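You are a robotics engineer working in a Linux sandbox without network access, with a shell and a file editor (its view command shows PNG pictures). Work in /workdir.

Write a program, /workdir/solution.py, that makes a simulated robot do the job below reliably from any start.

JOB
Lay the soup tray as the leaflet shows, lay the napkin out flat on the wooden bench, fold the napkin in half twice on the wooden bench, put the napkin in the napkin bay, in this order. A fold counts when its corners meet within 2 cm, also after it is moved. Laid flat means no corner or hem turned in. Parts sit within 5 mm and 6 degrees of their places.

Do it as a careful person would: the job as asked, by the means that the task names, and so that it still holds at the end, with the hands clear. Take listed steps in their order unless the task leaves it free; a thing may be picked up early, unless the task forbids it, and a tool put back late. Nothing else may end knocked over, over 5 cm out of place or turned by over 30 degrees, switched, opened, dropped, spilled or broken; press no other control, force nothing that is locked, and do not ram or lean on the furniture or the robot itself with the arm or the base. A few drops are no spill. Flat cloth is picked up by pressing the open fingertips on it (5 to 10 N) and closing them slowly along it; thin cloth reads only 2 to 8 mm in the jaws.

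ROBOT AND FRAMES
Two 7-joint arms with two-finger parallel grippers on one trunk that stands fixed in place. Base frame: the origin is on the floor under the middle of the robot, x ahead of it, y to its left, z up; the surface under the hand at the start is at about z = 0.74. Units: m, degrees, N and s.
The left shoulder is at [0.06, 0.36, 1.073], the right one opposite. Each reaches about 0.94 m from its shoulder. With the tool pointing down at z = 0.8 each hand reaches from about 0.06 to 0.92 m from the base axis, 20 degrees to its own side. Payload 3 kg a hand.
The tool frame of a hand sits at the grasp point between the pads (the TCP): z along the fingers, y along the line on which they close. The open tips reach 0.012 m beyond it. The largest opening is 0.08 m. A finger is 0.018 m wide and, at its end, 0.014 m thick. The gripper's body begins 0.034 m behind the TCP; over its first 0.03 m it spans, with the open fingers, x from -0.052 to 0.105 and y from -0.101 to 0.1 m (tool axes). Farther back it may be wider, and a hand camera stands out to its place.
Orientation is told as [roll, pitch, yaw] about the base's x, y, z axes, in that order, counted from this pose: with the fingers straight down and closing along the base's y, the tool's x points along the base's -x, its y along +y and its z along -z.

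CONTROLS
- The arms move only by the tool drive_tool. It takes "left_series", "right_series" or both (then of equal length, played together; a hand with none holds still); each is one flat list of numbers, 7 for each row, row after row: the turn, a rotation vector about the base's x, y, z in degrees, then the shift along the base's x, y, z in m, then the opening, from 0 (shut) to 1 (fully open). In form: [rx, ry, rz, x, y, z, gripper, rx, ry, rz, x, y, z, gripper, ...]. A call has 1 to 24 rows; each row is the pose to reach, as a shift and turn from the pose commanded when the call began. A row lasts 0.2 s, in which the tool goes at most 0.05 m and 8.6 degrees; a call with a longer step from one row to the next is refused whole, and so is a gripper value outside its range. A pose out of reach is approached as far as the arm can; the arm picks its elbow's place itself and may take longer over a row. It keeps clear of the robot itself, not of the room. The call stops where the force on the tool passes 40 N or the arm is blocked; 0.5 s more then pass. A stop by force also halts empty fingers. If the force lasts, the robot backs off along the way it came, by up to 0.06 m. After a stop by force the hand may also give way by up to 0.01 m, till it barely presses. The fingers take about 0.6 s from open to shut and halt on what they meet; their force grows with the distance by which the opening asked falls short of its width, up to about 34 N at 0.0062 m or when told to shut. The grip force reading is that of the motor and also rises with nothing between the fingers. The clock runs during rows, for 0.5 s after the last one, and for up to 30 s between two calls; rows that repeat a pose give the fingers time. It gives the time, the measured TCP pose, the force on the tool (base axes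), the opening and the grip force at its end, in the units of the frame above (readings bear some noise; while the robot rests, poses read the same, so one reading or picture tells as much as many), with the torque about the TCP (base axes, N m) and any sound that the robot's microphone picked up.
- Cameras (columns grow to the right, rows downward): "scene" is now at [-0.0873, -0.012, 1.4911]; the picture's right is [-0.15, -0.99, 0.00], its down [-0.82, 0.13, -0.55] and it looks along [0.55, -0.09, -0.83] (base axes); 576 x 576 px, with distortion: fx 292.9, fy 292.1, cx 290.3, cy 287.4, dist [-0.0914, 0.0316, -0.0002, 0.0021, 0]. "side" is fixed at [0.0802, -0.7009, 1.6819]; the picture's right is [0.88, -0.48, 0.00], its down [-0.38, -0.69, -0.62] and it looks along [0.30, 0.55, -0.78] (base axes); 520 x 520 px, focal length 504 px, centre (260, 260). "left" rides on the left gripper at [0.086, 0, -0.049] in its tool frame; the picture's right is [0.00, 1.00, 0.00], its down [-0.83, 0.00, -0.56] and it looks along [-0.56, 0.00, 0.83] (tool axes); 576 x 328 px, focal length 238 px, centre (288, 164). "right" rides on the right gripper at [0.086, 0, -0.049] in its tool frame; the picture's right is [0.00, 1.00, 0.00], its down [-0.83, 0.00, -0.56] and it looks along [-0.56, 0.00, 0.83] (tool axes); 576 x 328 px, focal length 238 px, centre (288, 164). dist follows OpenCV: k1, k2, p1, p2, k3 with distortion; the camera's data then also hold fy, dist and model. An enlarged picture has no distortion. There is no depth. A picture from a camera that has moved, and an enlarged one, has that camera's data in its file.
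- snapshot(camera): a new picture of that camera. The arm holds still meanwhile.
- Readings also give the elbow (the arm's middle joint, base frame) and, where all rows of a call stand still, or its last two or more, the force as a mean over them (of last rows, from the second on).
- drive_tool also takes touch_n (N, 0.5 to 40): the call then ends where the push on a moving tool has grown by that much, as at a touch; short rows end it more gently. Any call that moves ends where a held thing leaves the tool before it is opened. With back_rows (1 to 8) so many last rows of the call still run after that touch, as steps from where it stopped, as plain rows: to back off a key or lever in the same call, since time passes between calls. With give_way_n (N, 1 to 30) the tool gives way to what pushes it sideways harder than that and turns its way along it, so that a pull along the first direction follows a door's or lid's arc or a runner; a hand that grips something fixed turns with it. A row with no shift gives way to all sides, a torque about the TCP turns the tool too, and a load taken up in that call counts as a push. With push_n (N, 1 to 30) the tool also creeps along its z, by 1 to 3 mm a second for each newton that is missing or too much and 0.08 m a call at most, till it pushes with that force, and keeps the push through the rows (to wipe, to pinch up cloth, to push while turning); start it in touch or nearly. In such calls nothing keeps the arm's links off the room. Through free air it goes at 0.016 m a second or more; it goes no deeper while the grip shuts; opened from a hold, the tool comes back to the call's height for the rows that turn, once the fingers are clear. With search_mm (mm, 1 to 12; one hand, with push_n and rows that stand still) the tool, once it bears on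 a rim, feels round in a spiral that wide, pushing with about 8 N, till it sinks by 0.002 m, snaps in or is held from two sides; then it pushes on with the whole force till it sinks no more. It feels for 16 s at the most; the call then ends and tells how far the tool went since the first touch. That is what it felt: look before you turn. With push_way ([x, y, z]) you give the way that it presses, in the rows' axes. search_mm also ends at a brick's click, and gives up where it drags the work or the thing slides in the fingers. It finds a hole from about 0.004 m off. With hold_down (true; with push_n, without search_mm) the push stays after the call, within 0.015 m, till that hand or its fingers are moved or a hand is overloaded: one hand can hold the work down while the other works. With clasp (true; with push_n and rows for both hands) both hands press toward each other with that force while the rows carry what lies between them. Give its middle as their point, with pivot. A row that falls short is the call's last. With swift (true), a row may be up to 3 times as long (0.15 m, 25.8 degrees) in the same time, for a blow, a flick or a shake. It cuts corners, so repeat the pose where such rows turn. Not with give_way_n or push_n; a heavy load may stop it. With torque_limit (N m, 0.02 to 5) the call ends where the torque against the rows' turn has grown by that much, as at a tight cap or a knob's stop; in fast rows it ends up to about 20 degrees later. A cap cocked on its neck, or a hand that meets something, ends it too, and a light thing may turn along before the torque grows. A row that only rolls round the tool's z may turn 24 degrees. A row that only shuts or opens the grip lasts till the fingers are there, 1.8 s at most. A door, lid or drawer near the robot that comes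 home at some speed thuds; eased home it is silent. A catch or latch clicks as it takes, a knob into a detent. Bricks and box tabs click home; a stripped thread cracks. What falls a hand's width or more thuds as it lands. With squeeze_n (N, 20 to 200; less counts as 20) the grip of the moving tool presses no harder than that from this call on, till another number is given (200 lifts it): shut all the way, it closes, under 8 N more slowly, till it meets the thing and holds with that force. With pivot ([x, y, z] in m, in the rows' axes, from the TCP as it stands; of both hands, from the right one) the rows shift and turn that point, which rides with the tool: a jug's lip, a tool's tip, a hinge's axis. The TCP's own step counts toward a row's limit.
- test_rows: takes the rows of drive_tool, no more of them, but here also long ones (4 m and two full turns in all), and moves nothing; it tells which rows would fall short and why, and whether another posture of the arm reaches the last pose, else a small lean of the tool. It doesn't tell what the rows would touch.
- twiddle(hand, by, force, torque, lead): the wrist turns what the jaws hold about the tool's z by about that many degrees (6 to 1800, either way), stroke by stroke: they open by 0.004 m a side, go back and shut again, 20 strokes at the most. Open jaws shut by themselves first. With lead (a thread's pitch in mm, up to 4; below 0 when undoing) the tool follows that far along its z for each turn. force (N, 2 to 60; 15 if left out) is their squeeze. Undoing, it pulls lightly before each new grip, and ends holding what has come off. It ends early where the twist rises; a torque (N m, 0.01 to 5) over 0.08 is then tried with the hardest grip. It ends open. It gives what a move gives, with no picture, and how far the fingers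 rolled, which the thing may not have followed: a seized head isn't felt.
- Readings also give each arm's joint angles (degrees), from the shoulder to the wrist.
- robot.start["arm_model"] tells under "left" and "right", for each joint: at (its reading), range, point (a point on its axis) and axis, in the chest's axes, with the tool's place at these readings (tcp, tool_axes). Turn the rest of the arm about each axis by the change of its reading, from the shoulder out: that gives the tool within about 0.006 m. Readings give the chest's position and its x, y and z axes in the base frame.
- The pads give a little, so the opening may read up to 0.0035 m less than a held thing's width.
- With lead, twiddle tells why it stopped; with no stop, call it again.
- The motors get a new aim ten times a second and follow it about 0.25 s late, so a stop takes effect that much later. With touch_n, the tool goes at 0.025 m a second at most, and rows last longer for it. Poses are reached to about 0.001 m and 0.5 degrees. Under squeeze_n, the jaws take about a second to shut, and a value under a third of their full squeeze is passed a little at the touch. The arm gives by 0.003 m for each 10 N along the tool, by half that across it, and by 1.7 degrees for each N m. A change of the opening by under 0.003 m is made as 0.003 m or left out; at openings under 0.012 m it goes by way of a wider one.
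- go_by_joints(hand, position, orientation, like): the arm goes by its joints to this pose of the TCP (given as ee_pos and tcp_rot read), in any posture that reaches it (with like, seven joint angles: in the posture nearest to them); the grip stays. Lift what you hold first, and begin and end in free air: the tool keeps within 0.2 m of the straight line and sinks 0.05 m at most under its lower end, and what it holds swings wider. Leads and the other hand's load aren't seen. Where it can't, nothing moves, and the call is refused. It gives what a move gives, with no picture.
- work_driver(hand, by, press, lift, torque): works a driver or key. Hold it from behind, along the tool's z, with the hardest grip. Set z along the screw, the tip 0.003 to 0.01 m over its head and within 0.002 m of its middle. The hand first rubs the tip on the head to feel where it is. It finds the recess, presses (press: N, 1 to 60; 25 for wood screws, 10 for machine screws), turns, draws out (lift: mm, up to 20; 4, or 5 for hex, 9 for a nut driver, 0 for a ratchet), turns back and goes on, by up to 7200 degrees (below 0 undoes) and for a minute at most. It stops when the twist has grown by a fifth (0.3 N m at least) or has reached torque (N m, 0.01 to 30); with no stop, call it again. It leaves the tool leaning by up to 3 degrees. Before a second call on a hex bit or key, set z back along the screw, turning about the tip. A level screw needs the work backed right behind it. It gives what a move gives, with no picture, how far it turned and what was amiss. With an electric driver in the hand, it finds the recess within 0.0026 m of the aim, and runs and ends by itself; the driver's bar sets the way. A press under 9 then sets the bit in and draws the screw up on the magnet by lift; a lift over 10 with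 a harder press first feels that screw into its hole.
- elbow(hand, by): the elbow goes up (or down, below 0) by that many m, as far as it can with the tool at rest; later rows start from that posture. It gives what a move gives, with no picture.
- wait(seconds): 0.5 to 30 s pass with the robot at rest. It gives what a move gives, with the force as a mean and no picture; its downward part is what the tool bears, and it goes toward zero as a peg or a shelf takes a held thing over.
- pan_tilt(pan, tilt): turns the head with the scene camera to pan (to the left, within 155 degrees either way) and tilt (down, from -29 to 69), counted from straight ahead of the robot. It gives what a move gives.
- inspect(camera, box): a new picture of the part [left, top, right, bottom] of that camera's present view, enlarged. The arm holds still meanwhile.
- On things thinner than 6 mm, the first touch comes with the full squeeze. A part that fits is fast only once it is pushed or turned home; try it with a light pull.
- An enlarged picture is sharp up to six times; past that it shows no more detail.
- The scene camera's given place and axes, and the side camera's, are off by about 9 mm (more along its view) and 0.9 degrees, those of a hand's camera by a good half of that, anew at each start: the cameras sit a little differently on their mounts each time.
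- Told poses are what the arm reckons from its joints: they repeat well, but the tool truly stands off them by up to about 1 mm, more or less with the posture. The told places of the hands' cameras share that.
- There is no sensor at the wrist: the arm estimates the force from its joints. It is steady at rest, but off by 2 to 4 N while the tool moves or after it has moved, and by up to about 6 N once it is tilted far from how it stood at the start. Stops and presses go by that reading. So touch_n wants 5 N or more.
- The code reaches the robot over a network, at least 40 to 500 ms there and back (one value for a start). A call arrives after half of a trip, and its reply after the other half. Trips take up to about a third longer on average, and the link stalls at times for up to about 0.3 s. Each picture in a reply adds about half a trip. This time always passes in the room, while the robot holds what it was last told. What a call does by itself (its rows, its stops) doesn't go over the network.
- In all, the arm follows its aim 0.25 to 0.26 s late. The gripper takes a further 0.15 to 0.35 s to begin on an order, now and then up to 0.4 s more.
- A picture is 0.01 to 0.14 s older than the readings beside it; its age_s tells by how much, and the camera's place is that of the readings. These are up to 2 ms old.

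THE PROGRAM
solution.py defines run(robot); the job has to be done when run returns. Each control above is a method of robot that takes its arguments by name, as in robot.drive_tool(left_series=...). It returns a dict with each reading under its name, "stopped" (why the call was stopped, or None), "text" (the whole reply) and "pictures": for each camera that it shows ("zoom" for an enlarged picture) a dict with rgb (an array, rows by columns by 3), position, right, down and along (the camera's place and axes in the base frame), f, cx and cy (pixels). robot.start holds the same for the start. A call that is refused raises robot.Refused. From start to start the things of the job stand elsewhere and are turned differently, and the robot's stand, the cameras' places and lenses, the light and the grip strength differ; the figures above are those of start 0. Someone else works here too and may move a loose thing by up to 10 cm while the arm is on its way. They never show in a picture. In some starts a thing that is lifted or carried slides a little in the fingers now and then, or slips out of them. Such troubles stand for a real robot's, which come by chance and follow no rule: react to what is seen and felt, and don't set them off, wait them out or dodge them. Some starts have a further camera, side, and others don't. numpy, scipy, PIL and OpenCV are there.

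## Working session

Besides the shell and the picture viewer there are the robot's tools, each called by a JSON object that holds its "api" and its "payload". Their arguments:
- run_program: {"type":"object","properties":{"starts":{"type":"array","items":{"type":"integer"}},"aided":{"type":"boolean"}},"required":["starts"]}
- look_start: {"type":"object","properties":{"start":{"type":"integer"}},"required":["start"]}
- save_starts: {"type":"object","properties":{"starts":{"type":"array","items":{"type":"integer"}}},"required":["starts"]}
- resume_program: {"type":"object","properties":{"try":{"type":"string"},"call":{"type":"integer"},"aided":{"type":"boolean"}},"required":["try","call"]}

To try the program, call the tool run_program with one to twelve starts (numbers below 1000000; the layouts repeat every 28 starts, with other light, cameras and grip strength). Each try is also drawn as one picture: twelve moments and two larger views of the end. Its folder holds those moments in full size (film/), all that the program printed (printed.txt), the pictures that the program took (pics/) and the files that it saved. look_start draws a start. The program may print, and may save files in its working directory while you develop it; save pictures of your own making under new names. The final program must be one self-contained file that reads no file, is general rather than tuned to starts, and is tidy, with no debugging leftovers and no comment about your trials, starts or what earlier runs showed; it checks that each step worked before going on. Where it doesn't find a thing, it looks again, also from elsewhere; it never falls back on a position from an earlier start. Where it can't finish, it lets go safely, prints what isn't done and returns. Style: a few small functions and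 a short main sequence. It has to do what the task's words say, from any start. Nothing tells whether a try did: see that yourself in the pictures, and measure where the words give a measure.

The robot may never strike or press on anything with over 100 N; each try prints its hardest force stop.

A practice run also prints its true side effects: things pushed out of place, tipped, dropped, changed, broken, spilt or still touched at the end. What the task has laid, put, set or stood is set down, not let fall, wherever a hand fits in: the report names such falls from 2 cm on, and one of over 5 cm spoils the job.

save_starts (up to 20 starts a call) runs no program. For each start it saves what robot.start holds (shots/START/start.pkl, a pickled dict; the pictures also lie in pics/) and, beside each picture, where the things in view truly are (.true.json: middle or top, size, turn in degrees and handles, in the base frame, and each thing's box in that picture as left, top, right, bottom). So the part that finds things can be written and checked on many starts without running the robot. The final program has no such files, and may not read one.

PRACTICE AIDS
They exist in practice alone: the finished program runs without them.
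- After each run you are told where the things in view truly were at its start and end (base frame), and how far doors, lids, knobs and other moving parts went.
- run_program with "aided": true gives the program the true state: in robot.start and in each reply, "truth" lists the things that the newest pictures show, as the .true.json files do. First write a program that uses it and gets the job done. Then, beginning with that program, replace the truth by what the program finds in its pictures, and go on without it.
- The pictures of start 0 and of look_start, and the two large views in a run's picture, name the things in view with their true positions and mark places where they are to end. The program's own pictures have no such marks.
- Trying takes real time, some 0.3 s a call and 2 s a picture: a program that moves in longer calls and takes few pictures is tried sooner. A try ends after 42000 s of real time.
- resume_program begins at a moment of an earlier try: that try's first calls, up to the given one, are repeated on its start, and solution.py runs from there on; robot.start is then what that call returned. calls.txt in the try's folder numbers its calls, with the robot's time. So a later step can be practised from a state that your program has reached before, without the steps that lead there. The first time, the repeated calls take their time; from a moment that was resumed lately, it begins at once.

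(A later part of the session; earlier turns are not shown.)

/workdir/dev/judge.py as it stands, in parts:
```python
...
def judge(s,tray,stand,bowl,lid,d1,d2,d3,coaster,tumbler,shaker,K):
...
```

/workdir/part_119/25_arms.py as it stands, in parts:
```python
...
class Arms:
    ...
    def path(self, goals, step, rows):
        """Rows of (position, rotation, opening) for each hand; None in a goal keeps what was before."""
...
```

{"api": "run_program", "payload": {"starts": [124,125,126,127,128,129,130,131,132,133,134,135], "aided": false}}

```text
start 124: the program ran to its end; ended at 1995 s after 895 calls; force stops 1, the hardest at 43 N; side effects: none; picture: runs/119_start124/film.png
truly, at the start (base frame, m): soup tray middle [0.433, -0.073, 0.751], turned 5.0 degrees; straw bowl stand middle [0.305, -0.374, 0.762], turned 52.0 degrees; clay soup bowl middle [0.305, -0.55, 0.781], turned 17.0 degrees; soup bowl lid middle [0.443, -0.463, 0.771], turned -90.0 degrees; sauce dish middle [0.602, -0.441, 0.767], turned 36.0 degrees; sauce dish middle [0.547, -0.539, 0.767], turned 5.0 degrees; sauce dish middle [0.464, -0.588, 0.757], turned 120.0 degrees; cork coaster middle [0.425, -0.344, 0.757], turned 43.0 degrees; red clay tumbler middle [0.518, -0.359, 0.786], turned -90.0 degrees; salt shaker middle [0.647, -0.364, 0.756], turned 85.0 degrees; napkin middle [0.851, 0.368, 0.756], its own corners [[0.838, 0.332, 0.741], [0.773, 0.366, 0.748], [0.772, 0.422, 0.743], [0.939, 0.353, 0.741]], 27% lying open; wooden bench top [0.63, -0.1, 0.74], turned -90.0 degrees; napkin bay top [0.375, -0.125, 0.746], turned 5.0 degrees; tray leaflet middle [0.768, -0.048, 0.873], turned -81.0 degrees; table ware board middle [0.44, -0.445, 0.745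], turned -90.0 degrees
truly, at the end (base frame, m): soup tray middle [0.433, -0.073, 0.751], turned 5.0 degrees; straw bowl stand middle [0.539, -0.146, 0.758], turned -175.0 degrees; clay soup bowl middle [0.54, -0.145, 0.782], turned 57.0 degrees; soup bowl lid middle [0.54, -0.146, 0.827], turned -48.0 degrees; sauce dish middle [0.304, 0.017, 0.763], turned 168.0 degrees; sauce dish middle [0.379, 0.022, 0.763], turned 122.0 degrees; sauce dish middle [0.455, 0.029, 0.763], turned 150.0 degrees; cork coaster middle [0.536, -0.036, 0.753], turned 43.0 degrees; red clay tumbler middle [0.535, -0.036, 0.792], turned -59.0 degrees; salt shaker middle [0.541, 0.047, 0.775], turned -83.0 degrees; napkin middle [0.362, -0.134, 0.757], its own corners [[0.324, -0.219, 0.75], [0.324, -0.218, 0.748], [0.321, -0.214, 0.755], [0.334, -0.211, 0.749]], 20% lying open; wooden bench top [0.63, -0.1, 0.74], turned -90.0 degrees; napkin bay top [0.375, -0.125, 0.746], turned 5.0 degrees; table ware board middle [0.44, -0.445, 0.745], turned -90.0 degrees; yellow t-shirt middle [0.769, -0.635, 0.775], its own corners (two of the hem, then the upper outer ends) [[0.689, -0.63, 0.742], [0.764, -0.612, 0.741], [0.786, -0.733, 0.741], [0.709, -0.562, 0.743]], the middle of its top edge [0.861, -0.687, 0.742], 17% lying open
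59 s: Done: find the things.
549 s: Done: lay the tray.
1270 s: A corner stays as it is, because the napkin's corner is turned under.
1758 s: The napkin lies flat.
1983 s: Done: lay the napkin flat, fold it twice and put it in its bay.
1987 s: Done: check the tray once more.

start 125: the program ran to its end; ended at 5792 s after 2722 calls; force stops 0; side effects: none; picture: runs/119_start125/film.png
truly, at the start (base frame, m): soup tray middle [0.462, -0.02, 0.751], turned 87.0 degrees; straw bowl stand middle [0.328, -0.379, 0.762], turned -90.0 degrees; clay soup bowl middle [0.284, -0.579, 0.778], turned 178.0 degrees; soup bowl lid middle [0.443, -0.463, 0.771], turned -90.0 degrees; sauce dish middle [0.681, -0.464, 0.757], turned 21.0 degrees; sauce dish middle [0.541, -0.559, 0.767], turned 68.0 degrees; sauce dish middle [0.413, -0.584, 0.762], turned -105.0 degrees; cork coaster middle [0.434, -0.359, 0.757], turned -90.0 degrees; red clay tumbler middle [0.518, -0.359, 0.786], turned -90.0 degrees; salt shaker middle [0.65, -0.393, 0.757], turned 80.0 degrees; napkin middle [0.815, 0.351, 0.755], its own corners [[0.795, 0.305, 0.741], [0.729, 0.351, 0.741], [0.773, 0.383, 0.772], [0.936, 0.32, 0.742]], 33% lying open; wooden bench top [0.63, -0.1, 0.74], turned -90.0 degrees; napkin bay top [0.505, -0.085, 0.746], turned 87.0 degrees; tray leaflet middle [0.773, -0.177, 0.873], turned -94.0 degrees; table ware board middle [0.44, -0.445, 0.745], turned -90.0 degrees
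truly, at the end (base frame, m): soup tray middle [0.462, -0.02, 0.751], turned 87.0 degrees; straw bowl stand middle [0.549, 0.075, 0.758], turned 57.0 degrees; clay soup bowl middle [0.549, 0.078, 0.782], turned -15.0 degrees; soup bowl lid middle [0.55, 0.076, 0.827], turned -36.0 degrees; sauce dish middle [0.36, -0.061, 0.763], turned 56.0 degrees; sauce dish middle [0.364, 0.015, 0.763], turned 140.0 degrees; sauce dish middle [0.355, -0.135, 0.763], turned -81.0 degrees; cork coaster middle [0.439, 0.085, 0.753], turned 49.0 degrees; red clay tumbler middle [0.44, 0.085, 0.792], turned -17.0 degrees; salt shaker middle [0.359, 0.104, 0.775], turned 174.0 degrees; napkin middle [0.497, -0.094, 0.754], its own corners [[0.446, -0.171, 0.751], [0.445, -0.169, 0.746], [0.444, -0.169, 0.747], [0.439, -0.173, 0.751]], 23% lying open; wooden bench top [0.63, -0.1, 0.74], turned -90.0 degrees; napkin bay top [0.505, -0.085, 0.746], turned 87.0 degrees; table ware board middle [0.44, -0.445, 0.745], turned -90.0 degrees; yellow t-shirt middle [0.769, -0.635, 0.775], its own corners (two of the hem, then the upper outer ends) [[0.689, -0.63, 0.742], [0.764, -0.612, 0.741], [0.786, -0.733, 0.741], [0.709, -0.562, 0.743]], the middle of its top edge [0.861, -0.687, 0.742], 17% lying open
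52 s: Done: find the things.
514 s: Done: lay the tray.
783 s: The napkin lies flat.
867 s: Spreading the napkin anew, because the fingers missed the napkin or crumpled it.
1313 s: Trying again, because the napkin could not be carried.
1871 s: A corner stays as it is, because the napkin's corner is turned under.
2112 s: A corner stays as it is, because the napkin's corner is turned under.
2506 s: A corner stays as it is, because the napkin's corner is turned under.
3052 s: The napkin lies flat.
3241 s: Spreading the napkin anew, because the napkin's corners do not meet.
3373 s: Trying again, because the fingers missed the napkin.
4373 s: A corner stays as it is, because the napkin's corner is turned under.
5588 s: The napkin lies flat.
5783 s: Done: lay the napkin flat, fold it twice and put it in its bay.
5786 s: Done: check the tray once more.

start 126: the program ran to its end; ended at 885 s after 476 calls; force stops 0; side effects: none; picture: runs/119_start126/film.png
truly, at the start (base frame, m): soup tray middle [0.488, -0.162, 0.751], turned -99.0 degrees; straw bowl stand middle [0.378, -0.429, 0.762], turned -90.0 degrees; clay soup bowl middle [0.344, -0.572, 0.781], turned 51.0 degrees; soup bowl lid middle [0.493, -0.513, 0.771], turned -90.0 degrees; sauce dish middle [0.716, -0.427, 0.757], turned -102.0 degrees; sauce dish middle [0.625, -0.565, 0.767], turned -90.0 degrees; sauce dish middle [0.548, -0.585, 0.767], turned -90.0 degrees; cork coaster middle [0.484, -0.409, 0.757], turned -90.0 degrees; red clay tumbler middle [0.703, -0.531, 0.776], turned 116.0 degrees; salt shaker middle [0.597, -0.393, 0.779], turned 103.0 degrees; napkin middle [0.826, 0.364, 0.756], its own corners [[0.802, 0.331, 0.74], [0.752, 0.38, 0.745], [0.781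, 0.405, 0.763], [0.92, 0.303, 0.741]], 29% lying open; wooden bench top [0.68, -0.15, 0.74], turned -90.0 degrees; napkin bay top [0.45, -0.093, 0.746], turned -99.0 degrees; table ware board middle [0.49, -0.495, 0.745], turned -90.0 degrees; tray leaflet middle [0.809, -0.105, 0.873], turned -84.0 degrees
truly, at the end (base frame, m): soup tray middle [0.488, -0.162, 0.751], turned -99.0 degrees; straw bowl stand middle [0.392, -0.249, 0.758], turned -75.0 degrees; clay soup bowl middle [0.394, -0.248, 0.782], turned 102.0 degrees; soup bowl lid middle [0.394, -0.248, 0.827], turned -54.0 degrees; sauce dish middle [0.604, -0.057, 0.763], turned -71.0 degrees; sauce dish middle [0.593, -0.132, 0.763], turned -48.0 degrees; sauce dish middle [0.581, -0.207, 0.763], turned -48.0 degrees; cork coaster middle [0.499, -0.269, 0.753], turned -90.0 degrees; red clay tumbler middle [0.5, -0.271, 0.792], turned 122.0 degrees; salt shaker middle [0.579, -0.294, 0.775], turned 116.0 degrees; napkin middle [0.455, -0.087, 0.753], its own corners [[0.518, -0.01, 0.748], [0.522, -0.013, 0.747], [0.52, -0.012, 0.747], [0.509, -0.012, 0.75]], 23% lying open; wooden bench top [0.68, -0.15, 0.74], turned -90.0 degrees; napkin bay top [0.45, -0.093, 0.746], turned -99.0 degrees; table ware board middle [0.49, -0.495, 0.745], turned -90.0 degrees
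54 s: Done: find the things.
309 s: Done: lay the tray.
700 s: The napkin lies flat.
878 s: Done: lay the napkin flat, fold it twice and put it in its bay.
881 s: Done: check the tray once more.

start 127: the program ran to its end; ended at 1423 s after 678 calls; force stops 1, the hardest at 50 N; side effects: none; picture: runs/119_start127/film.png
truly, at the start (base frame, m): soup tray middle [0.434, -0.018, 0.751], turned 180.0 degrees; straw bowl stand middle [0.313, -0.355, 0.762], turned 7.0 degrees; clay soup bowl middle [0.335, -0.506, 0.781], turned -90.0 degrees; soup bowl lid middle [0.446, -0.463, 0.771], turned -90.0 degrees; sauce dish middle [0.584, -0.436, 0.767], turned 104.0 degrees; sauce dish middle [0.578, -0.515, 0.767], turned -90.0 degrees; sauce dish middle [0.473, -0.583, 0.762], turned -125.0 degrees; cork coaster middle [0.454, -0.337, 0.757], turned 110.0 degrees; red clay tumbler middle [0.675, -0.489, 0.776], turned 44.0 degrees; salt shaker middle [0.582, -0.275, 0.756], turned 3.0 degrees; napkin middle [0.821, 0.38, 0.758], its own corners [[0.789, 0.348, 0.74], [0.735, 0.403, 0.741], [0.85, 0.467, 0.741], [0.892, 0.295, 0.741]], 27% lying open; wooden bench top [0.63, -0.1, 0.74], turned -90.0 degrees; napkin bay top [0.496, 0.028, 0.746], turned 180.0 degrees; table ware board middle [0.444, -0.445, 0.745], turned -90.0 degrees; tray leaflet middle [0.777, -0.057, 0.873], turned -81.0 degrees
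truly, at the end (base frame, m): soup tray middle [0.433, -0.018, 0.751], turned 180.0 degrees; straw bowl stand middle [0.333, 0.063, 0.758], turned 8.0 degrees; clay soup bowl middle [0.334, 0.061, 0.782], turned -4.0 degrees; soup bowl lid middle [0.334, 0.064, 0.827], turned -19.0 degrees; sauce dish middle [0.552, -0.119, 0.763], turned 140.0 degrees; sauce dish middle [0.477, -0.118, 0.763], turned -79.0 degrees; sauce dish middle [0.402, -0.118, 0.763], turned -172.0 degrees; cork coaster middle [0.327, -0.046, 0.753], turned -148.0 degrees; red clay tumbler middle [0.328, -0.046, 0.792], turned 86.0 degrees; salt shaker middle [0.314, -0.126, 0.775], turned -27.0 degrees; napkin middle [0.499, 0.035, 0.752], its own corners [[0.554, 0.112, 0.751], [0.56, 0.113, 0.747], [0.562, 0.112, 0.747], [0.561, 0.114, 0.75]], 25% lying open; wooden bench top [0.63, -0.1, 0.74], turned -90.0 degrees; napkin bay top [0.496, 0.028, 0.746], turned 180.0 degrees; table ware board middle [0.444, -0.445, 0.745], turned -90.0 degrees; yellow t-shirt middle [0.769, -0.635, 0.775], its own corners (two of the hem, then the upper outer ends) [[0.689, -0.63, 0.742], [0.764, -0.612, 0.741], [0.786, -0.733, 0.741], [0.709, -0.562, 0.743]], the middle of its top edge [0.861, -0.687, 0.742], 17% lying open
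77 s: Done: find the things.
456 s: Done: lay the tray.
630 s: Trying again, because the fingers missed the napkin.
670 s: Trying again, because the fingers missed the napkin.
1223 s: The napkin lies flat.
1413 s: Done: lay the napkin flat, fold it twice and put it in its bay.
1417 s: Done: check the tray once more.

start 128: the program ran to its end; ended at 1035 s after 551 calls; force stops 0; side effects: none; picture: runs/119_start128/film.png
truly, at the start (base frame, m): soup tray middle [0.485, -0.08, 0.751], turned -89.0 degrees; straw bowl stand middle [0.359, -0.337, 0.762], turned 108.0 degrees; clay soup bowl middle [0.343, -0.487, 0.781], turned -89.0 degrees; soup bowl lid middle [0.493, -0.413, 0.771], turned -90.0 degrees; sauce dish middle [0.625, -0.375, 0.767], turned -90.0 degrees; sauce dish middle [0.625, -0.465, 0.767], turned -90.0 degrees; sauce dish middle [0.548, -0.485, 0.767], turned -90.0 degrees; cork coaster middle [0.512, -0.302, 0.757], turned 81.0 degrees; red clay tumbler middle [0.587, -0.295, 0.786], turned -88.0 degrees; salt shaker middle [0.721, -0.371, 0.769], turned 175.0 degrees; napkin middle [0.835, 0.449, 0.758], its own corners [[0.805, 0.414, 0.741], [0.781, 0.473, 0.786], [0.78, 0.499, 0.749], [0.905, 0.384, 0.741]], 26% lying open; wooden bench top [0.68, -0.05, 0.74], turned -90.0 degrees; napkin bay top [0.437, -0.019, 0.746], turned -89.0 degrees; tray leaflet middle [0.808, -0.026, 0.873], turned -83.0 degrees; table ware board middle [0.49, -0.395, 0.745], turned -90.0 degrees
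truly, at the end (base frame, m): soup tray middle [0.485, -0.08, 0.751], turned -89.0 degrees; straw bowl stand middle [0.403, -0.182, 0.758], turned 132.0 degrees; clay soup bowl middle [0.406, -0.18, 0.782], turned -61.0 degrees; soup bowl lid middle [0.407, -0.182, 0.827], turned -54.0 degrees; sauce dish middle [0.583, 0.04, 0.763], turned 24.0 degrees; sauce dish middle [0.584, -0.034, 0.763], turned -49.0 degrees; sauce dish middle [0.585, -0.11, 0.763], turned -48.0 degrees; cork coaster middle [0.515, -0.185, 0.753], turned 99.0 degrees; red clay tumbler middle [0.515, -0.185, 0.792], turned -100.0 degrees; salt shaker middle [0.596, -0.197, 0.775], turned -166.0 degrees; napkin middle [0.439, -0.014, 0.753], its own corners [[0.489, 0.066, 0.747], [0.488, 0.073, 0.75], [0.486, 0.069, 0.751], [0.488, 0.065, 0.747]], 23% lying open; wooden bench top [0.68, -0.05, 0.74], turned -90.0 degrees; napkin bay top [0.437, -0.019, 0.746], turned -89.0 degrees; table ware board middle [0.49, -0.395, 0.745], turned -90.0 degrees
86 s: Done: find the things.
334 s: Done: lay the tray.
591 s: A corner stays as it is, because the napkin's corner is turned under.
686 s: A corner stays as it is, because the napkin's corner is turned under.
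843 s: The napkin lies flat.
1025 s: Done: lay the napkin flat, fold it twice and put it in its bay.
1029 s: Done: check the tray once more.

start 129: the program ran to its end; ended at 884 s after 432 calls; force stops 0; side effects: none; picture: runs/119_start129/film.png
truly, at the start (base frame, m): soup tray middle [0.415, -0.021, 0.751], turned -96.0 degrees; straw bowl stand middle [0.328, -0.379, 0.762], turned -90.0 degrees; clay soup bowl middle [0.332, -0.507, 0.781], turned -90.0 degrees; soup bowl lid middle [0.443, -0.463, 0.771], turned -90.0 degrees; sauce dish middle [0.541, -0.429, 0.767], turned 9.0 degrees; sauce dish middle [0.575, -0.515, 0.767], turned -90.0 degrees; sauce dish middle [0.428, -0.588, 0.757], turned -6.0 degrees; cork coaster middle [0.434, -0.359, 0.757], turned -90.0 degrees; red clay tumbler middle [0.518, -0.359, 0.786], turned -90.0 degrees; salt shaker middle [0.638, -0.493, 0.769], turned -58.0 degrees; napkin middle [0.823, 0.397, 0.756], its own corners [[0.785, 0.377, 0.741], [0.76, 0.442, 0.743], [0.857, 0.534, 0.741], [0.87, 0.298, 0.741]], 34% lying open; wooden bench top [0.63, -0.1, 0.74], turned -90.0 degrees; napkin bay top [0.374, 0.045, 0.746], turned -96.0 degrees; table ware board middle [0.44, -0.445, 0.745], turned -90.0 degrees; tray leaflet middle [0.779, -0.048, 0.873], turned -97.0 degrees
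truly, at the end (base frame, m): soup tray middle [0.415, -0.021, 0.751], turned -96.0 degrees; straw bowl stand middle [0.324, -0.11, 0.758], turned -38.0 degrees; clay soup bowl middle [0.325, -0.111, 0.782], turned -51.0 degrees; soup bowl lid middle [0.326, -0.111, 0.827], turned -30.0 degrees; sauce dish middle [0.527, 0.088, 0.763], turned 147.0 degrees; sauce dish middle [0.518, 0.014, 0.763], turned -35.0 degrees; sauce dish middle [0.511, -0.061, 0.763], turned 59.0 degrees; cork coaster middle [0.432, -0.127, 0.753], turned 30.0 degrees; red clay tumbler middle [0.431, -0.127, 0.792], turned -102.0 degrees; salt shaker middle [0.512, -0.15, 0.775], turned -46.0 degrees; napkin middle [0.38, 0.051, 0.755], its own corners [[0.438, 0.126, 0.747], [0.437, 0.128, 0.748], [0.439, 0.131, 0.749], [0.434, 0.127, 0.75]], 21% lying open; wooden bench top [0.63, -0.1, 0.74], turned -90.0 degrees; napkin bay top [0.374, 0.045, 0.746], turned -96.0 degrees; table ware board middle [0.44, -0.445, 0.745], turned -90.0 degrees; yellow t-shirt middle [0.769, -0.635, 0.775], its own corners (two of the hem, then the upper outer ends) [[0.688, -0.63, 0.742], [0.764, -0.612, 0.741], [0.785, -0.733, 0.741], [0.708, -0.562, 0.743]], the middle of its top edge [0.861, -0.687, 0.742], 17% lying open
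57 s: Done: find the things.
341 s: Done: lay the tray.
483 s: A corner stays as it is, because the napkin's corner is turned under.
681 s: The napkin lies flat.
874 s: Done: lay the napkin flat, fold it twice and put it in its bay.
878 s: Done: check the tray once more.

start 130: the program ran to its end; ended at 1133 s after 593 calls; force stops 0; side effects: none; picture: runs/119_start130/film.png
truly, at the start (base frame, m): soup tray middle [0.432, -0.034, 0.751], turned -179.0 degrees; straw bowl stand middle [0.328, -0.379, 0.762], turned -90.0 degrees; clay soup bowl middle [0.289, -0.595, 0.776], turned -143.0 degrees; soup bowl lid middle [0.443, -0.463, 0.771], turned -90.0 degrees; sauce dish middle [0.629, -0.43, 0.757], turned -17.0 degrees; sauce dish middle [0.554, -0.464, 0.767], turned -180.0 degrees; sauce dish middle [0.462, -0.587, 0.757], turned -13.0 degrees; cork coaster middle [0.43, -0.34, 0.757], turned 94.0 degrees; red clay tumbler middle [0.509, -0.339, 0.786], turned -2.0 degrees; salt shaker middle [0.635, -0.353, 0.769], turned -138.0 degrees; napkin middle [0.806, 0.356, 0.754], its own corners [[0.769, 0.331, 0.74], [0.716, 0.378, 0.761], [0.8, 0.514, 0.741], [0.916, 0.277, 0.741]], 40% lying open; wooden bench top [0.63, -0.1, 0.74], turned -90.0 degrees; napkin bay top [0.492, 0.014, 0.746], turned -179.0 degrees; tray leaflet middle [0.76, -0.019, 0.873], turned -96.0 degrees; table ware board middle [0.44, -0.445, 0.745], turned -90.0 degrees
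truly, at the end (base frame, m): soup tray middle [0.432, -0.034, 0.751], turned -179.0 degrees; straw bowl stand middle [0.331, 0.046, 0.758], turned -104.0 degrees; clay soup bowl middle [0.33, 0.048, 0.782], turned 29.0 degrees; soup bowl lid middle [0.331, 0.046, 0.827], turned -12.0 degrees; sauce dish middle [0.554, -0.132, 0.763], turned 18.0 degrees; sauce dish middle [0.479, -0.133, 0.763], turned -179.0 degrees; sauce dish middle [0.404, -0.135, 0.763], turned 11.0 degrees; cork coaster middle [0.328, -0.065, 0.753], turned 88.0 degrees; red clay tumbler middle [0.328, -0.065, 0.792], turned 41.0 degrees; salt shaker middle [0.317, -0.147, 0.775], turned -103.0 degrees; napkin middle [0.495, 0.023, 0.752], its own corners [[0.545, 0.109, 0.747], [0.545, 0.107, 0.749], [0.545, 0.11, 0.75], [0.544, 0.104, 0.751]], 23% lying open; wooden bench top [0.63, -0.1, 0.74], turned -90.0 degrees; napkin bay top [0.492, 0.014, 0.746], turned -179.0 degrees; table ware board middle [0.44, -0.445, 0.745], turned -90.0 degrees; yellow t-shirt middle [0.769, -0.635, 0.775], its own corners (two of the hem, then the upper outer ends) [[0.688, -0.63, 0.742], [0.764, -0.612, 0.741], [0.785, -0.733, 0.741], [0.708, -0.562, 0.743]], the middle of its top edge [0.861, -0.687, 0.742], 17% lying open
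54 s: Done: find the things.
378 s: Done: lay the tray.
662 s: A corner stays as it is, because the napkin's corner is turned under.
758 s: A corner stays as it is, because the napkin's corner is turned under.
939 s: The napkin lies flat.
1123 s: Done: lay the napkin flat, fold it twice and put it in its bay.
1127 s: Done: check the tray once more.

start 131: the program ran to its end; ended at 1298 s after 619 calls; force stops 0; side effects: none; picture: runs/119_start131/film.png
truly, at the start (base frame, m): soup tray middle [0.486, -0.167, 0.751], turned -96.0 degrees; straw bowl stand middle [0.378, -0.479, 0.762], turned -90.0 degrees; clay soup bowl middle [0.343, -0.62, 0.781], turned -61.0 degrees; soup bowl lid middle [0.493, -0.563, 0.771], turned -90.0 degrees; sauce dish middle [0.625, -0.525, 0.767], turned -90.0 degrees; sauce dish middle [0.625, -0.615, 0.767], turned -90.0 degrees; sauce dish middle [0.538, -0.678, 0.763], turned -104.0 degrees; cork coaster middle [0.484, -0.459, 0.757], turned -90.0 degrees; red clay tumbler middle [0.725, -0.538, 0.776], turned 67.0 degrees; salt shaker middle [0.585, -0.457, 0.779], turned 75.0 degrees; napkin middle [0.79, 0.3, 0.753], its own corners [[0.752, 0.263, 0.74], [0.698, 0.312, 0.741], [0.783, 0.457, 0.741], [0.885, 0.218, 0.741]], 40% lying open; wooden bench top [0.68, -0.2, 0.74], turned -90.0 degrees; napkin bay top [0.446, -0.1, 0.746], turned -96.0 degrees; tray leaflet middle [0.788, -0.267, 0.873], turned -91.0 degrees; table ware board middle [0.49, -0.545, 0.745], turned -90.0 degrees
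truly, at the end (base frame, m): soup tray middle [0.486, -0.167, 0.751], turned -96.0 degrees; straw bowl stand middle [0.394, -0.259, 0.758], turned -52.0 degrees; clay soup bowl middle [0.394, -0.26, 0.782], turned 0.0 degrees; soup bowl lid middle [0.395, -0.26, 0.827], turned -48.0 degrees; sauce dish middle [0.599, -0.06, 0.763], turned 6.0 degrees; sauce dish middle [0.59, -0.133, 0.763], turned -82.0 degrees; sauce dish middle [0.582, -0.209, 0.763], turned -127.0 degrees; cork coaster middle [0.503, -0.275, 0.753], turned -90.0 degrees; red clay tumbler middle [0.503, -0.275, 0.792], turned 79.0 degrees; salt shaker middle [0.583, -0.297, 0.775], turned 93.0 degrees; napkin middle [0.448, -0.091, 0.752], its own corners [[0.512, -0.02, 0.747], [0.511, -0.015, 0.748], [0.506, -0.017, 0.75], [0.505, -0.021, 0.747]], 24% lying open; wooden bench top [0.68, -0.2, 0.74], turned -90.0 degrees; napkin bay top [0.446, -0.1, 0.746], turned -96.0 degrees; table ware board middle [0.49, -0.545, 0.745], turned -90.0 degrees
58 s: Done: find the things.
377 s: Done: lay the tray.
687 s: The napkin lies flat.
852 s: Spreading the napkin anew, because the napkin did not come to lie well in its bay.
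1097 s: The napkin lies flat.
1290 s: Done: lay the napkin flat, fold it twice and put it in its bay.
1293 s: Done: check the tray once more.

start 132: the program ran to its end; ended at 1448 s after 660 calls; force stops 0; side effects: none; picture: runs/119_start132/film.png
truly, at the start (base frame, m): soup tray middle [0.401, -0.097, 0.751], turned -90.0 degrees; straw bowl stand middle [0.328, -0.379, 0.762], turned -90.0 degrees; clay soup bowl middle [0.295, -0.545, 0.781], turned 60.0 degrees; soup bowl lid middle [0.443, -0.463, 0.771], turned -90.0 degrees; sauce dish middle [0.621, -0.424, 0.762], turned 4.0 degrees; sauce dish middle [0.575, -0.515, 0.767], turned -90.0 degrees; sauce dish middle [0.561, -0.589, 0.757], turned -17.0 degrees; cork coaster middle [0.434, -0.359, 0.757], turned -90.0 degrees; red clay tumbler middle [0.517, -0.347, 0.786], turned -98.0 degrees; salt shaker middle [0.633, -0.359, 0.769], turned 24.0 degrees; napkin middle [0.793, 0.403, 0.756], its own corners [[0.775, 0.363, 0.74], [0.707, 0.397, 0.743], [0.737, 0.426, 0.757], [0.906, 0.36, 0.741]], 31% lying open; wooden bench top [0.63, -0.1, 0.74], turned -90.0 degrees; napkin bay top [0.354, -0.035, 0.746], turned -90.0 degrees; tray leaflet middle [0.767, -0.072, 0.873], turned -85.0 degrees; table ware board middle [0.44, -0.445, 0.745], turned -90.0 degrees
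truly, at the end (base frame, m): soup tray middle [0.401, -0.097, 0.751], turned -90.0 degrees; straw bowl stand middle [0.319, -0.196, 0.758], turned -62.0 degrees; clay soup bowl middle [0.32, -0.193, 0.782], turned 117.0 degrees; soup bowl lid middle [0.319, -0.195, 0.827], turned -84.0 degrees; sauce dish middle [0.499, 0.024, 0.763], turned 77.0 degrees; sauce dish middle [0.5, -0.052, 0.763], turned -48.0 degrees; sauce dish middle [0.5, -0.129, 0.763], turned 37.0 degrees; cork coaster middle [0.429, -0.202, 0.753], turned -72.0 degrees; red clay tumbler middle [0.429, -0.203, 0.792], turned -97.0 degrees; salt shaker middle [0.511, -0.214, 0.775], turned 35.0 degrees; napkin middle [0.363, -0.029, 0.755], its own corners [[0.415, 0.048, 0.747], [0.414, 0.049, 0.747], [0.411, 0.051, 0.749], [0.407, 0.05, 0.75]], 20% lying open; wooden bench top [0.63, -0.1, 0.74], turned -90.0 degrees; napkin bay top [0.354, -0.035, 0.746], turned -90.0 degrees; table ware board middle [0.44, -0.445, 0.745], turned -90.0 degrees; yellow t-shirt middle [0.769, -0.635, 0.775], its own corners (two of the hem, then the upper outer ends) [[0.688, -0.63, 0.742], [0.764, -0.612, 0.741], [0.785, -0.733, 0.741], [0.708, -0.562, 0.743]], the middle of its top edge [0.861, -0.687, 0.742], 17% lying open
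59 s: Done: find the things.
420 s: Done: lay the tray.
482 s: Trying again, because the fingers missed the napkin.
627 s: Trying again, because the fingers missed the napkin.
1230 s: The napkin lies flat.
1438 s: Done: lay the napkin flat, fold it twice and put it in its bay.
1441 s: Done: check the tray once more.

start 133: the program ran to its end; ended at 1117 s after 604 calls; force stops 0; side effects: none; picture: runs/119_start133/film.png
truly, at the start (base frame, m): soup tray middle [0.446, -0.054, 0.751], turned 100.0 degrees; straw bowl stand middle [0.318, -0.383, 0.762], turned -88.0 degrees; clay soup bowl middle [0.327, -0.51, 0.781], turned -88.0 degrees; soup bowl lid middle [0.436, -0.462, 0.771], turned -88.0 degrees; sauce dish middle [0.654, -0.365, 0.757], turned -71.0 degrees; sauce dish middle [0.57, -0.509, 0.767], turned -88.0 degrees; sauce dish middle [0.458, -0.587, 0.757], turned 119.0 degrees; cork coaster middle [0.423, -0.359, 0.757], turned -88.0 degrees; red clay tumbler middle [0.507, -0.355, 0.786], turned -88.0 degrees; salt shaker middle [0.572, -0.349, 0.779], turned -88.0 degrees; napkin middle [0.81, 0.37, 0.757], its own corners [[0.773, 0.35, 0.741], [0.748, 0.423, 0.741], [0.787, 0.449, 0.743], [0.861, 0.271, 0.741]], 29% lying open; wooden bench top [0.63, -0.1, 0.74], turned -90.0 degrees; napkin bay top [0.503, -0.107, 0.746], turned 100.0 degrees; table ware board middle [0.433, -0.444, 0.745], turned -88.0 degrees; tray leaflet middle [0.783, -0.066, 0.873], turned -100.0 degrees
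truly, at the end (base frame, m): soup tray middle [0.446, -0.054, 0.751], turned 100.0 degrees; straw bowl stand middle [0.51, 0.058, 0.758], turned 75.0 degrees; clay soup bowl middle [0.51, 0.057, 0.782], turned -39.0 degrees; soup bowl lid middle [0.51, 0.058, 0.827], turned -28.0 degrees; sauce dish middle [0.368, -0.189, 0.763], turned -34.0 degrees; sauce dish middle [0.355, -0.118, 0.763], turned -34.0 degrees; sauce dish middle [0.342, -0.042, 0.763], turned -150.0 degrees; cork coaster middle [0.4, 0.045, 0.753], turned -40.0 degrees; red clay tumbler middle [0.4, 0.044, 0.792], turned -75.0 degrees; salt shaker middle [0.318, 0.043, 0.775], turned -16.0 degrees; napkin middle [0.496, -0.115, 0.755], its own corners [[0.456, -0.207, 0.748], [0.465, -0.205, 0.75], [0.467, -0.197, 0.751], [0.456, -0.206, 0.747]], 23% lying open; wooden bench top [0.63, -0.1, 0.74], turned -90.0 degrees; napkin bay top [0.503, -0.107, 0.746], turned 100.0 degrees; table ware board middle [0.433, -0.444, 0.745], turned -88.0 degrees; yellow t-shirt middle [0.769, -0.635, 0.775], its own corners (two of the hem, then the upper outer ends) [[0.689, -0.63, 0.742], [0.764, -0.612, 0.741], [0.786, -0.733, 0.741], [0.709, -0.562, 0.743]], the middle of its top edge [0.861, -0.687, 0.742], 17% lying open
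54 s: Done: find the things.
338 s: Done: lay the tray.
923 s: The napkin lies flat.
1107 s: Done: lay the napkin flat, fold it twice and put it in its bay.
1111 s: Done: check the tray once more.

start 134: the program ran to its end; ended at 2789 s after 1365 calls; force stops 0; side effects: none; picture: runs/119_start134/film.png
truly, at the start (base frame, m): soup tray middle [0.479, -0.099, 0.751], turned 107.0 degrees; straw bowl stand middle [0.378, -0.379, 0.762], turned -90.0 degrees; clay soup bowl middle [0.382, -0.507, 0.781], turned -90.0 degrees; soup bowl lid middle [0.493, -0.463, 0.771], turned -90.0 degrees; sauce dish middle [0.625, -0.425, 0.767], turned -90.0 degrees; sauce dish middle [0.615, -0.555, 0.767], turned 92.0 degrees; sauce dish middle [0.548, -0.535, 0.767], turned -90.0 degrees; cork coaster middle [0.484, -0.359, 0.757], turned -90.0 degrees; red clay tumbler middle [0.721, -0.405, 0.776], turned 157.0 degrees; salt shaker middle [0.679, -0.492, 0.769], turned 6.0 degrees; napkin middle [0.812, 0.377, 0.757], its own corners [[0.798, 0.33, 0.74], [0.737, 0.368, 0.742], [0.76, 0.524, 0.741], [0.913, 0.341, 0.741]], 33% lying open; wooden bench top [0.68, -0.1, 0.74], turned -90.0 degrees; napkin bay top [0.541, -0.145, 0.746], turned 107.0 degrees; table ware board middle [0.49, -0.445, 0.745], turned -90.0 degrees; tray leaflet middle [0.807, -0.134, 0.873], turned -96.0 degrees
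truly, at the end (base frame, m): soup tray middle [0.479, -0.1, 0.751], turned 106.0 degrees; straw bowl stand middle [0.53, 0.021, 0.758], turned -122.0 degrees; clay soup bowl middle [0.531, 0.023, 0.782], turned -26.0 degrees; soup bowl lid middle [0.529, 0.022, 0.827], turned -36.0 degrees; sauce dish middle [0.418, -0.243, 0.763], turned -60.0 degrees; sauce dish middle [0.375, -0.098, 0.763], turned 151.0 degrees; sauce dish middle [0.396, -0.171, 0.763], turned -36.0 degrees; cork coaster middle [0.423, -0.006, 0.753], turned -54.0 degrees; red clay tumbler middle [0.423, -0.006, 0.792], turned -173.0 degrees; salt shaker middle [0.341, -0.016, 0.775], turned 72.0 degrees; napkin middle [0.548, -0.154, 0.756], its own corners [[0.641, -0.183, 0.747], [0.638, -0.17, 0.753], [0.64, -0.179, 0.755], [0.638, -0.181, 0.754]], 21% lying open; wooden bench top [0.68, -0.1, 0.74], turned -90.0 degrees; napkin bay top [0.542, -0.146, 0.746], turned 106.0 degrees; table ware board middle [0.49, -0.445, 0.745], turned -90.0 degrees
54 s: Done: find the things.
318 s: Done: lay the tray.
373 s: Trying again, because the fingers missed the napkin.
487 s: Trying again, because the napkin could not be carried.
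1388 s: Trying again, because the napkin could not be carried.
1711 s: A corner stays as it is, because the napkin's corner is turned under.
1730 s: A corner stays as it is, because the napkin's corner is turned under.
1852 s: A corner stays as it is, because the napkin's corner is turned under.
2602 s: The napkin lies flat.
2780 s: Done: lay the napkin flat, fold it twice and put it in its bay.
2784 s: Done: check the tray once more.

start 135: the program ran to its end; ended at 1911 s after 873 calls; force stops 0; side effects: none; picture: runs/119_start135/film.png
truly, at the start (base frame, m): soup tray middle [0.482, -0.157, 0.751], turned 105.0 degrees; straw bowl stand middle [0.378, -0.429, 0.762], turned -90.0 degrees; clay soup bowl middle [0.337, -0.583, 0.781], turned 19.0 degrees; soup bowl lid middle [0.493, -0.513, 0.771], turned -90.0 degrees; sauce dish middle [0.703, -0.463, 0.757], turned 74.0 degrees; sauce dish middle [0.61, -0.639, 0.757], turned 112.0 degrees; sauce dish middle [0.515, -0.63, 0.762], turned -37.0 degrees; cork coaster middle [0.484, -0.409, 0.757], turned -90.0 degrees; red clay tumbler middle [0.698, -0.551, 0.776], turned 100.0 degrees; salt shaker middle [0.633, -0.405, 0.779], turned -90.0 degrees; napkin middle [0.831, 0.359, 0.756], its own corners [[0.792, 0.322, 0.741], [0.745, 0.39, 0.748], [0.867, 0.434, 0.746], [0.898, 0.257, 0.741]], 36% lying open; wooden bench top [0.68, -0.15, 0.74], turned -90.0 degrees; napkin bay top [0.543, -0.205, 0.746], turned 105.0 degrees; table ware board middle [0.49, -0.495, 0.745], turned -90.0 degrees; tray leaflet middle [0.835, -0.19, 0.873], turned -102.0 degrees
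truly, at the end (base frame, m): soup tray middle [0.483, -0.157, 0.751], turned 104.0 degrees; straw bowl stand middle [0.535, -0.041, 0.758], turned -99.0 degrees; clay soup bowl middle [0.537, -0.038, 0.782], turned 88.0 degrees; soup bowl lid middle [0.536, -0.039, 0.827], turned -36.0 degrees; sauce dish middle [0.415, -0.298, 0.763], turned 38.0 degrees; sauce dish middle [0.378, -0.153, 0.763], turned 172.0 degrees; sauce dish middle [0.396, -0.225, 0.763], turned -57.0 degrees; cork coaster middle [0.429, -0.062, 0.753], turned -60.0 degrees; red clay tumbler middle [0.428, -0.062, 0.792], turned 112.0 degrees; salt shaker middle [0.347, -0.069, 0.775], turned -42.0 degrees; napkin middle [0.533, -0.22, 0.753], its own corners [[0.503, -0.307, 0.749], [0.501, -0.305, 0.747], [0.504, -0.3, 0.759], [0.501, -0.302, 0.75]], 19% lying open; wooden bench top [0.68, -0.15, 0.74], turned -90.0 degrees; napkin bay top [0.544, -0.206, 0.746], turned 104.0 degrees; table ware board middle [0.49, -0.495, 0.745], turned -90.0 degrees
55 s: Done: find the things.
347 s: Done: lay the tray.
917 s: The napkin lies flat.
1028 s: Spreading the napkin anew, because a flap is turned back in the second fold.
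1694 s: The napkin lies flat.
1902 s: Done: lay the napkin flat, fold it twice and put it in its bay.
1906 s: Done: check the tray once more.
```

```bash
cd /workdir; cmp solution.py final_119.py && cat dev/judge.py; cat dev/t86.py
```

```text
import numpy as np, itertools
RINGS = {"dish 1": (-0.120, 0.100), "dish 2": (-0.045, 0.100), "dish 3": (0.030, 0.100), "shaker": (0.118, 0.110), "coaster": (0.105, 0.028), "stand": (0.100, -0.082)}
def judge(s,tray,stand,bowl,lid,d1,d2,d3,coaster,tumbler,shaker,K):
    a=np.radians(tray[2]); R=np.array([[np.cos(a),-np.sin(a)],[np.sin(a),np.cos(a)]])
    P={k:R@np.array(v)*1000+tray[:2] for k,v in RINGS.items()}
    e=lambda p,k: np.linalg.norm(np.array(p)-P[k])
    errs=[e(stand,'stand'),e(bowl,'stand'),e(lid,'stand')]+[min(e(d,k) for d in (d1,d2,d3)) for k in('dish 1','dish 2','dish 3')]+[e(coaster,'coaster'),e(tumbler,'coaster'),e(shaker,'shaker')]
    K=np.array(K,float); g={f'{i}{j}':round(float(np.linalg.norm(K[i]-K[j])),1) for i,j in itertools.combinations(range(4),2)}
    g2=max(np.linalg.norm(K[i,:2]-K[j,:2]) for i,j in itertools.combinations(range(4),2))
    adj=max(g[k] for k in('01','12','23','03'))
    print(s,'parts max %.1f'%max(errs),np.round(errs,1).tolist(),'| corners max3d %.1f adj %.1f xy %.1f'%(max(g.values()),adj,g2))
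if __name__=='__main__':
  for row in [
(112,(437,-113,179),(340,-30),(339,-32),(339,-32),(555,-214),(481,-213),(407,-212),(332,-140),(333,-140),(319,-222),[[552,24,747],[555,24,748],[558,21,748],[555,16,749]]),
(113,(436,-153,-178),(334,-73),(335,-74),(336,-73),(558,-249),(409,-257),(484,-251),(332,-183),(333,-185),(322,-265),[[543,-16,747],[550,-16,747],[550,-16,748],[541,-16,747]]),
(114,(454,-131,-90),(372,-230),(373,-230),(373,-230),(555,-12),(554,-87),(556,-162),(482,-237),(482,-236),(563,-248),[[459,20,748],[456,19,747],[470,4,756],[463,16,758]]),
(115,(492,-69,-87),(417,-171),(416,-173),(416,-173),(584,57),(589,-18),(593,-93),(525,-172),(525,-172),(608,-181),[[495,78,749],[493,81,748],[487,80,748],[483,82,748]]),
(116,(407,-70,-90),(325,-168),(325,-168),(325,-168),(508,49),(507,-26),(506,-101),(435,-175),(434,-175),(516,-188),[[420,72,747],[413,76,748],[415,79,747],[413,73,753]]),
(117,(422,-96,-95),(332,-188),(333,-186),(332,-186),(532,14),(525,-61),(520,-135),(440,-202),(440,-202),(521,-223),[[447,49,752],[448,51,751],[439,55,751],[437,57,747]]),
(118,(454,-77,-97),(361,-168),(361,-171),(363,-170),(567,31),(559,-44),(548,-120),(470,-185),(468,-186),(549,-206),[[473,79,753],[479,73,757],[482,66,757],[467,80,752]]),
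(119,(430,-229,174),(339,-137),(339,-138),(340,-138),(538,-341),(465,-333),(390,-326),(322,-247),(323,-246),(303,-326),[[556,-107,748],[552,-101,747],[559,-110,752],[559,-108,748]]),
(120,(478,-122,-167),(362,-66),(363,-63),(363,-64),(617,-192),(544,-209),(470,-226),(383,-173),(383,-173),(387,-254),[[563,32,748],[562,34,749],[562,34,753],[559,31,747]]),
(121,(440,-137,-97),(345,-224),(347,-226),(347,-225),(554,-30),(544,-105),(535,-179),(454,-245),(455,-244),(533,-267),[[465,10,747],[468,5,749],[466,2,750],[460,9,747]]),
(122,(431,-54,-79),(371,-168),(369,-169),(371,-169),(505,82),(520,9),(535,-65),(479,-152),(479,-153),(562,-149),[[414,92,760],[396,98,747],[404,98,748],[412,97,747]]),
(123,(438,71,-75),(385,-46),(386,-45),(386,-46),(503,211),(523,140),(543,67),(493,-23),(492,-22),(575,-15),[[471,83,764],[461,92,746],[473,80,759],[471,79,758]]),
]: judge(*row)
"""last left pictures of unaided runs, rectified round the napkin"""
import sys,json,glob,os,re,numpy as np,cv2
exec(open('/workdir/final_115.py').read())
def load(p):
    j=json.load(open(p[:-4]+'.json')); pic={k:(np.array(v) if isinstance(v,list) else v) for k,v in j.items()}
    pic['rgb']=cv2.imread(p)[...,::-1].copy(); return View(pic)
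def lefts(run): return sorted((p for p in glob.glob('/workdir/runs/%s/pics/*.png'%run) if re.search('left|zoom',p)),key=lambda p:int(os.path.basename(p).split('_')[0]))
def tile(p,size=260,half=0.12):
    v=load(p); c=v.eye+v.axes[2]*(BENCH-v.eye[2])/v.axes[2][2]
    s=Sheet(v,c,BENCH+0.004); h=max(half,np.ptp(s.outline,axis=0).max()/2+0.015)
    im=ground(v,v.rgb,BENCH+.004,s.middle-h,(size,size),2*h/size)[::-1,::-1].astype(np.uint8).copy()
    cv2.putText(im,os.path.basename(p)[:-9],(3,14),0,0.45,(0,0,255),1); return im[...,::-1].copy()
if __name__=='__main__':
    rows=[]
    for r in sys.argv[1:]:
        L=lefts('115_start'+r); k=max(i for i,p in enumerate(L) if 'zoom' in p)
        T=[tile(p) for p in L[k+2:]]; T=T[:-2]+T[-1:]
        T=(T+[T[0]*0]*6)[:6]; cv2.putText(T[0],r,(3,250),0,0.6,(255,0,0),2); rows.append(np.hstack(T))
    cv2.imwrite('/workdir/view/a.png',np.vstack(rows))
```

```bash
cd /workdir && cat > dev/t96.py <<'E'
import sys; sys.path.insert(0,'/workdir/dev')
from judge import judge
for row in [
(124,(433,-73,5),(539,-146),(540,-145),(540,-146),(304,17),(379,22),(455,29),(536,-36),(535,-36),(541,47),[[324,-219,750],[324,-218,748],[321,-214,755],[334,-211,749]]),
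(125,(462,-20,87),(549,75),(549,78),(550,76),(360,-61),(364,15),(355,-135),(439,85),(440,85),(359,104),[[446,-171,751],[445,-169,746],[444,-169,747],[439,-173,751]]),
(126,(488,-162,-99),(392,-249),(394,-248),(394,-248),(604,-57),(593,-132),(581,-207),(499,-269),(500,-271),(579,-294),[[518,-10,748],[522,-13,747],[520,-12,747],[509,-12,750]]),
(127,(433,-18,180),(333,63),(334,61),(334,64),(552,-119),(477,-118),(402,-118),(327,-46),(328,-46),(314,-126),[[554,112,751],[560,113,747],[562,112,747],[561,114,750]]),
(128,(485,-80,-89),(403,-182),(406,-180),(407,-182),(583,40),(584,-34),(585,-110),(515,-185),(515,-185),(596,-197),[[489,66,747],[488,73,750],[486,69,751],[488,65,747]]),
(129,(415,-21,-96),(324,-110),(325,-111),(326,-111),(527,88),(518,14),(511,-61),(432,-127),(431,-127),(512,-150),[[438,126,747],[437,128,748],[439,131,749],[434,127,750]]),
(130,(432,-34,-179),(331,46),(330,48),(331,46),(554,-132),(479,-133),(404,-135),(328,-65),(328,-65),(317,-147),[[545,109,747],[545,107,749],[545,110,750],[544,104,751]]),
(131,(486,-167,-96),(394,-259),(394,-260),(395,-260),(599,-60),(590,-133),(582,-209),(503,-275),(503,-275),(583,-297),[[512,-20,747],[511,-15,748],[506,-17,750],[505,-21,747]]),
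(132,(401,-97,-90),(319,-196),(320,-193),(319,-195),(499,24),(500,-52),(500,-129),(429,-202),(429,-203),(511,-214),[[415,48,747],[414,49,747],[411,51,749],[407,50,750]]),
(133,(446,-54,100),(510,58),(510,57),(510,58),(368,-189),(355,-118),(342,-42),(400,45),(400,44),(318,43),[[456,-207,748],[465,-205,750],[467,-197,751],[456,-206,747]]),
(134,(479,-100,106),(530,21),(531,23),(529,22),(418,-243),(375,-98),(396,-171),(423,-6),(423,-6),(341,-16),[[641,-183,747],[638,-170,753],[640,-179,755],[638,-181,754]]),
(135,(483,-157,104),(535,-41),(537,-38),(536,-39),(415,-298),(378,-153),(396,-225),(429,-62),(428,-62),(347,-69),[[503,-307,749],[501,-305,747],[504,-300,759],[501,-302,750]]),
]: judge(*row)
E
python dev/t96.py
python - <<'E'
import glob,cv2,numpy as np,os
T=[]
for s in range(124,136):
    d='/workdir/runs/119_start%d'%s
    P=sorted(glob.glob(d+'/pics/*right*.png'),key=lambda p:int(os.path.basename(p).split('_')[0]))
    im=cv2.resize(cv2.imread(P[-1]),(528,300)); cv2.putText(im,str(s),(5,22),0,0.8,(0,255,255),2); T.append(im)
cv2.imwrite('/workdir/view/a.png',np.vstack([np.hstack(T[i:i+3]) for i in range(0,12,3)]))
E
for s in 124 127; do grep -n -i -E "force|stop" runs/119_start$s/calls.txt | head -5 | cut -c1-250; done; head -3 runs/119_start124/calls.txt | cut -c1-200
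```

```text
124 parts max 1.1 [0.8, 1.0, 0.2, 1.1, 0.8, 0.9, 0.8, 0.2, 0.1] | corners max3d 14.6 adj 14.6 xy 13.3
125 parts max 2.4 [0.6, 2.4, 1.0, 0.9, 1.3, 0.4, 1.4, 1.4, 0.8] | corners max3d 8.8 adj 7.5 xy 7.3
126 parts max 2.6 [1.2, 2.6, 2.6, 2.6, 1.4, 1.1, 1.1, 1.2, 1.9] | corners max3d 13.4 adj 11.4 xy 13.0
127 parts max 3.2 [1.0, 3.2, 1.0, 1.4, 1.0, 1.0, 1.0, 0.0, 2.2] | corners max3d 8.9 adj 7.3 xy 8.0
128 parts max 2.3 [1.9, 1.9, 2.3, 1.7, 0.8, 1.8, 0.5, 0.5, 1.4] | corners max3d 8.5 adj 7.7 xy 8.0
129 parts max 3.1 [2.1, 2.2, 3.1, 0.1, 1.4, 0.4, 1.4, 1.6, 0.2] | corners max3d 6.5 adj 6.5 xy 6.4
130 parts max 1.9 [0.5, 1.9, 0.5, 0.3, 0.3, 0.6, 1.3, 1.3, 1.4] | corners max3d 6.5 adj 6.5 xy 6.1
131 parts max 2.3 [1.1, 2.1, 2.3, 2.1, 0.3, 1.7, 0.7, 0.7, 1.2] | corners max3d 8.5 adj 7.1 xy 8.5
132 parts max 4.1 [1.0, 4.1, 2.0, 2.2, 1.0, 2.2, 0.0, 1.0, 1.0] | corners max3d 8.8 adj 8.8 xy 8.2
133 parts max 2.3 [0.9, 1.8, 0.9, 0.6, 2.3, 0.4, 0.5, 0.6, 0.8] | corners max3d 15.2 adj 14.8 xy 14.9
134 parts max 4.3 [2.3, 4.3, 3.5, 2.1, 0.7, 0.8, 0.8, 0.8, 0.9] | corners max3d 14.6 adj 14.6 xy 13.3
135 parts max 3.5 [3.5, 2.5, 2.6, 0.4, 0.9, 1.2, 1.4, 2.4, 0.7] | corners max3d 13.3 adj 13.3 xy 7.1
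1 2.5 s drive_tool
2 4.8 s drive_tool
3 5.0 s snapshot
```

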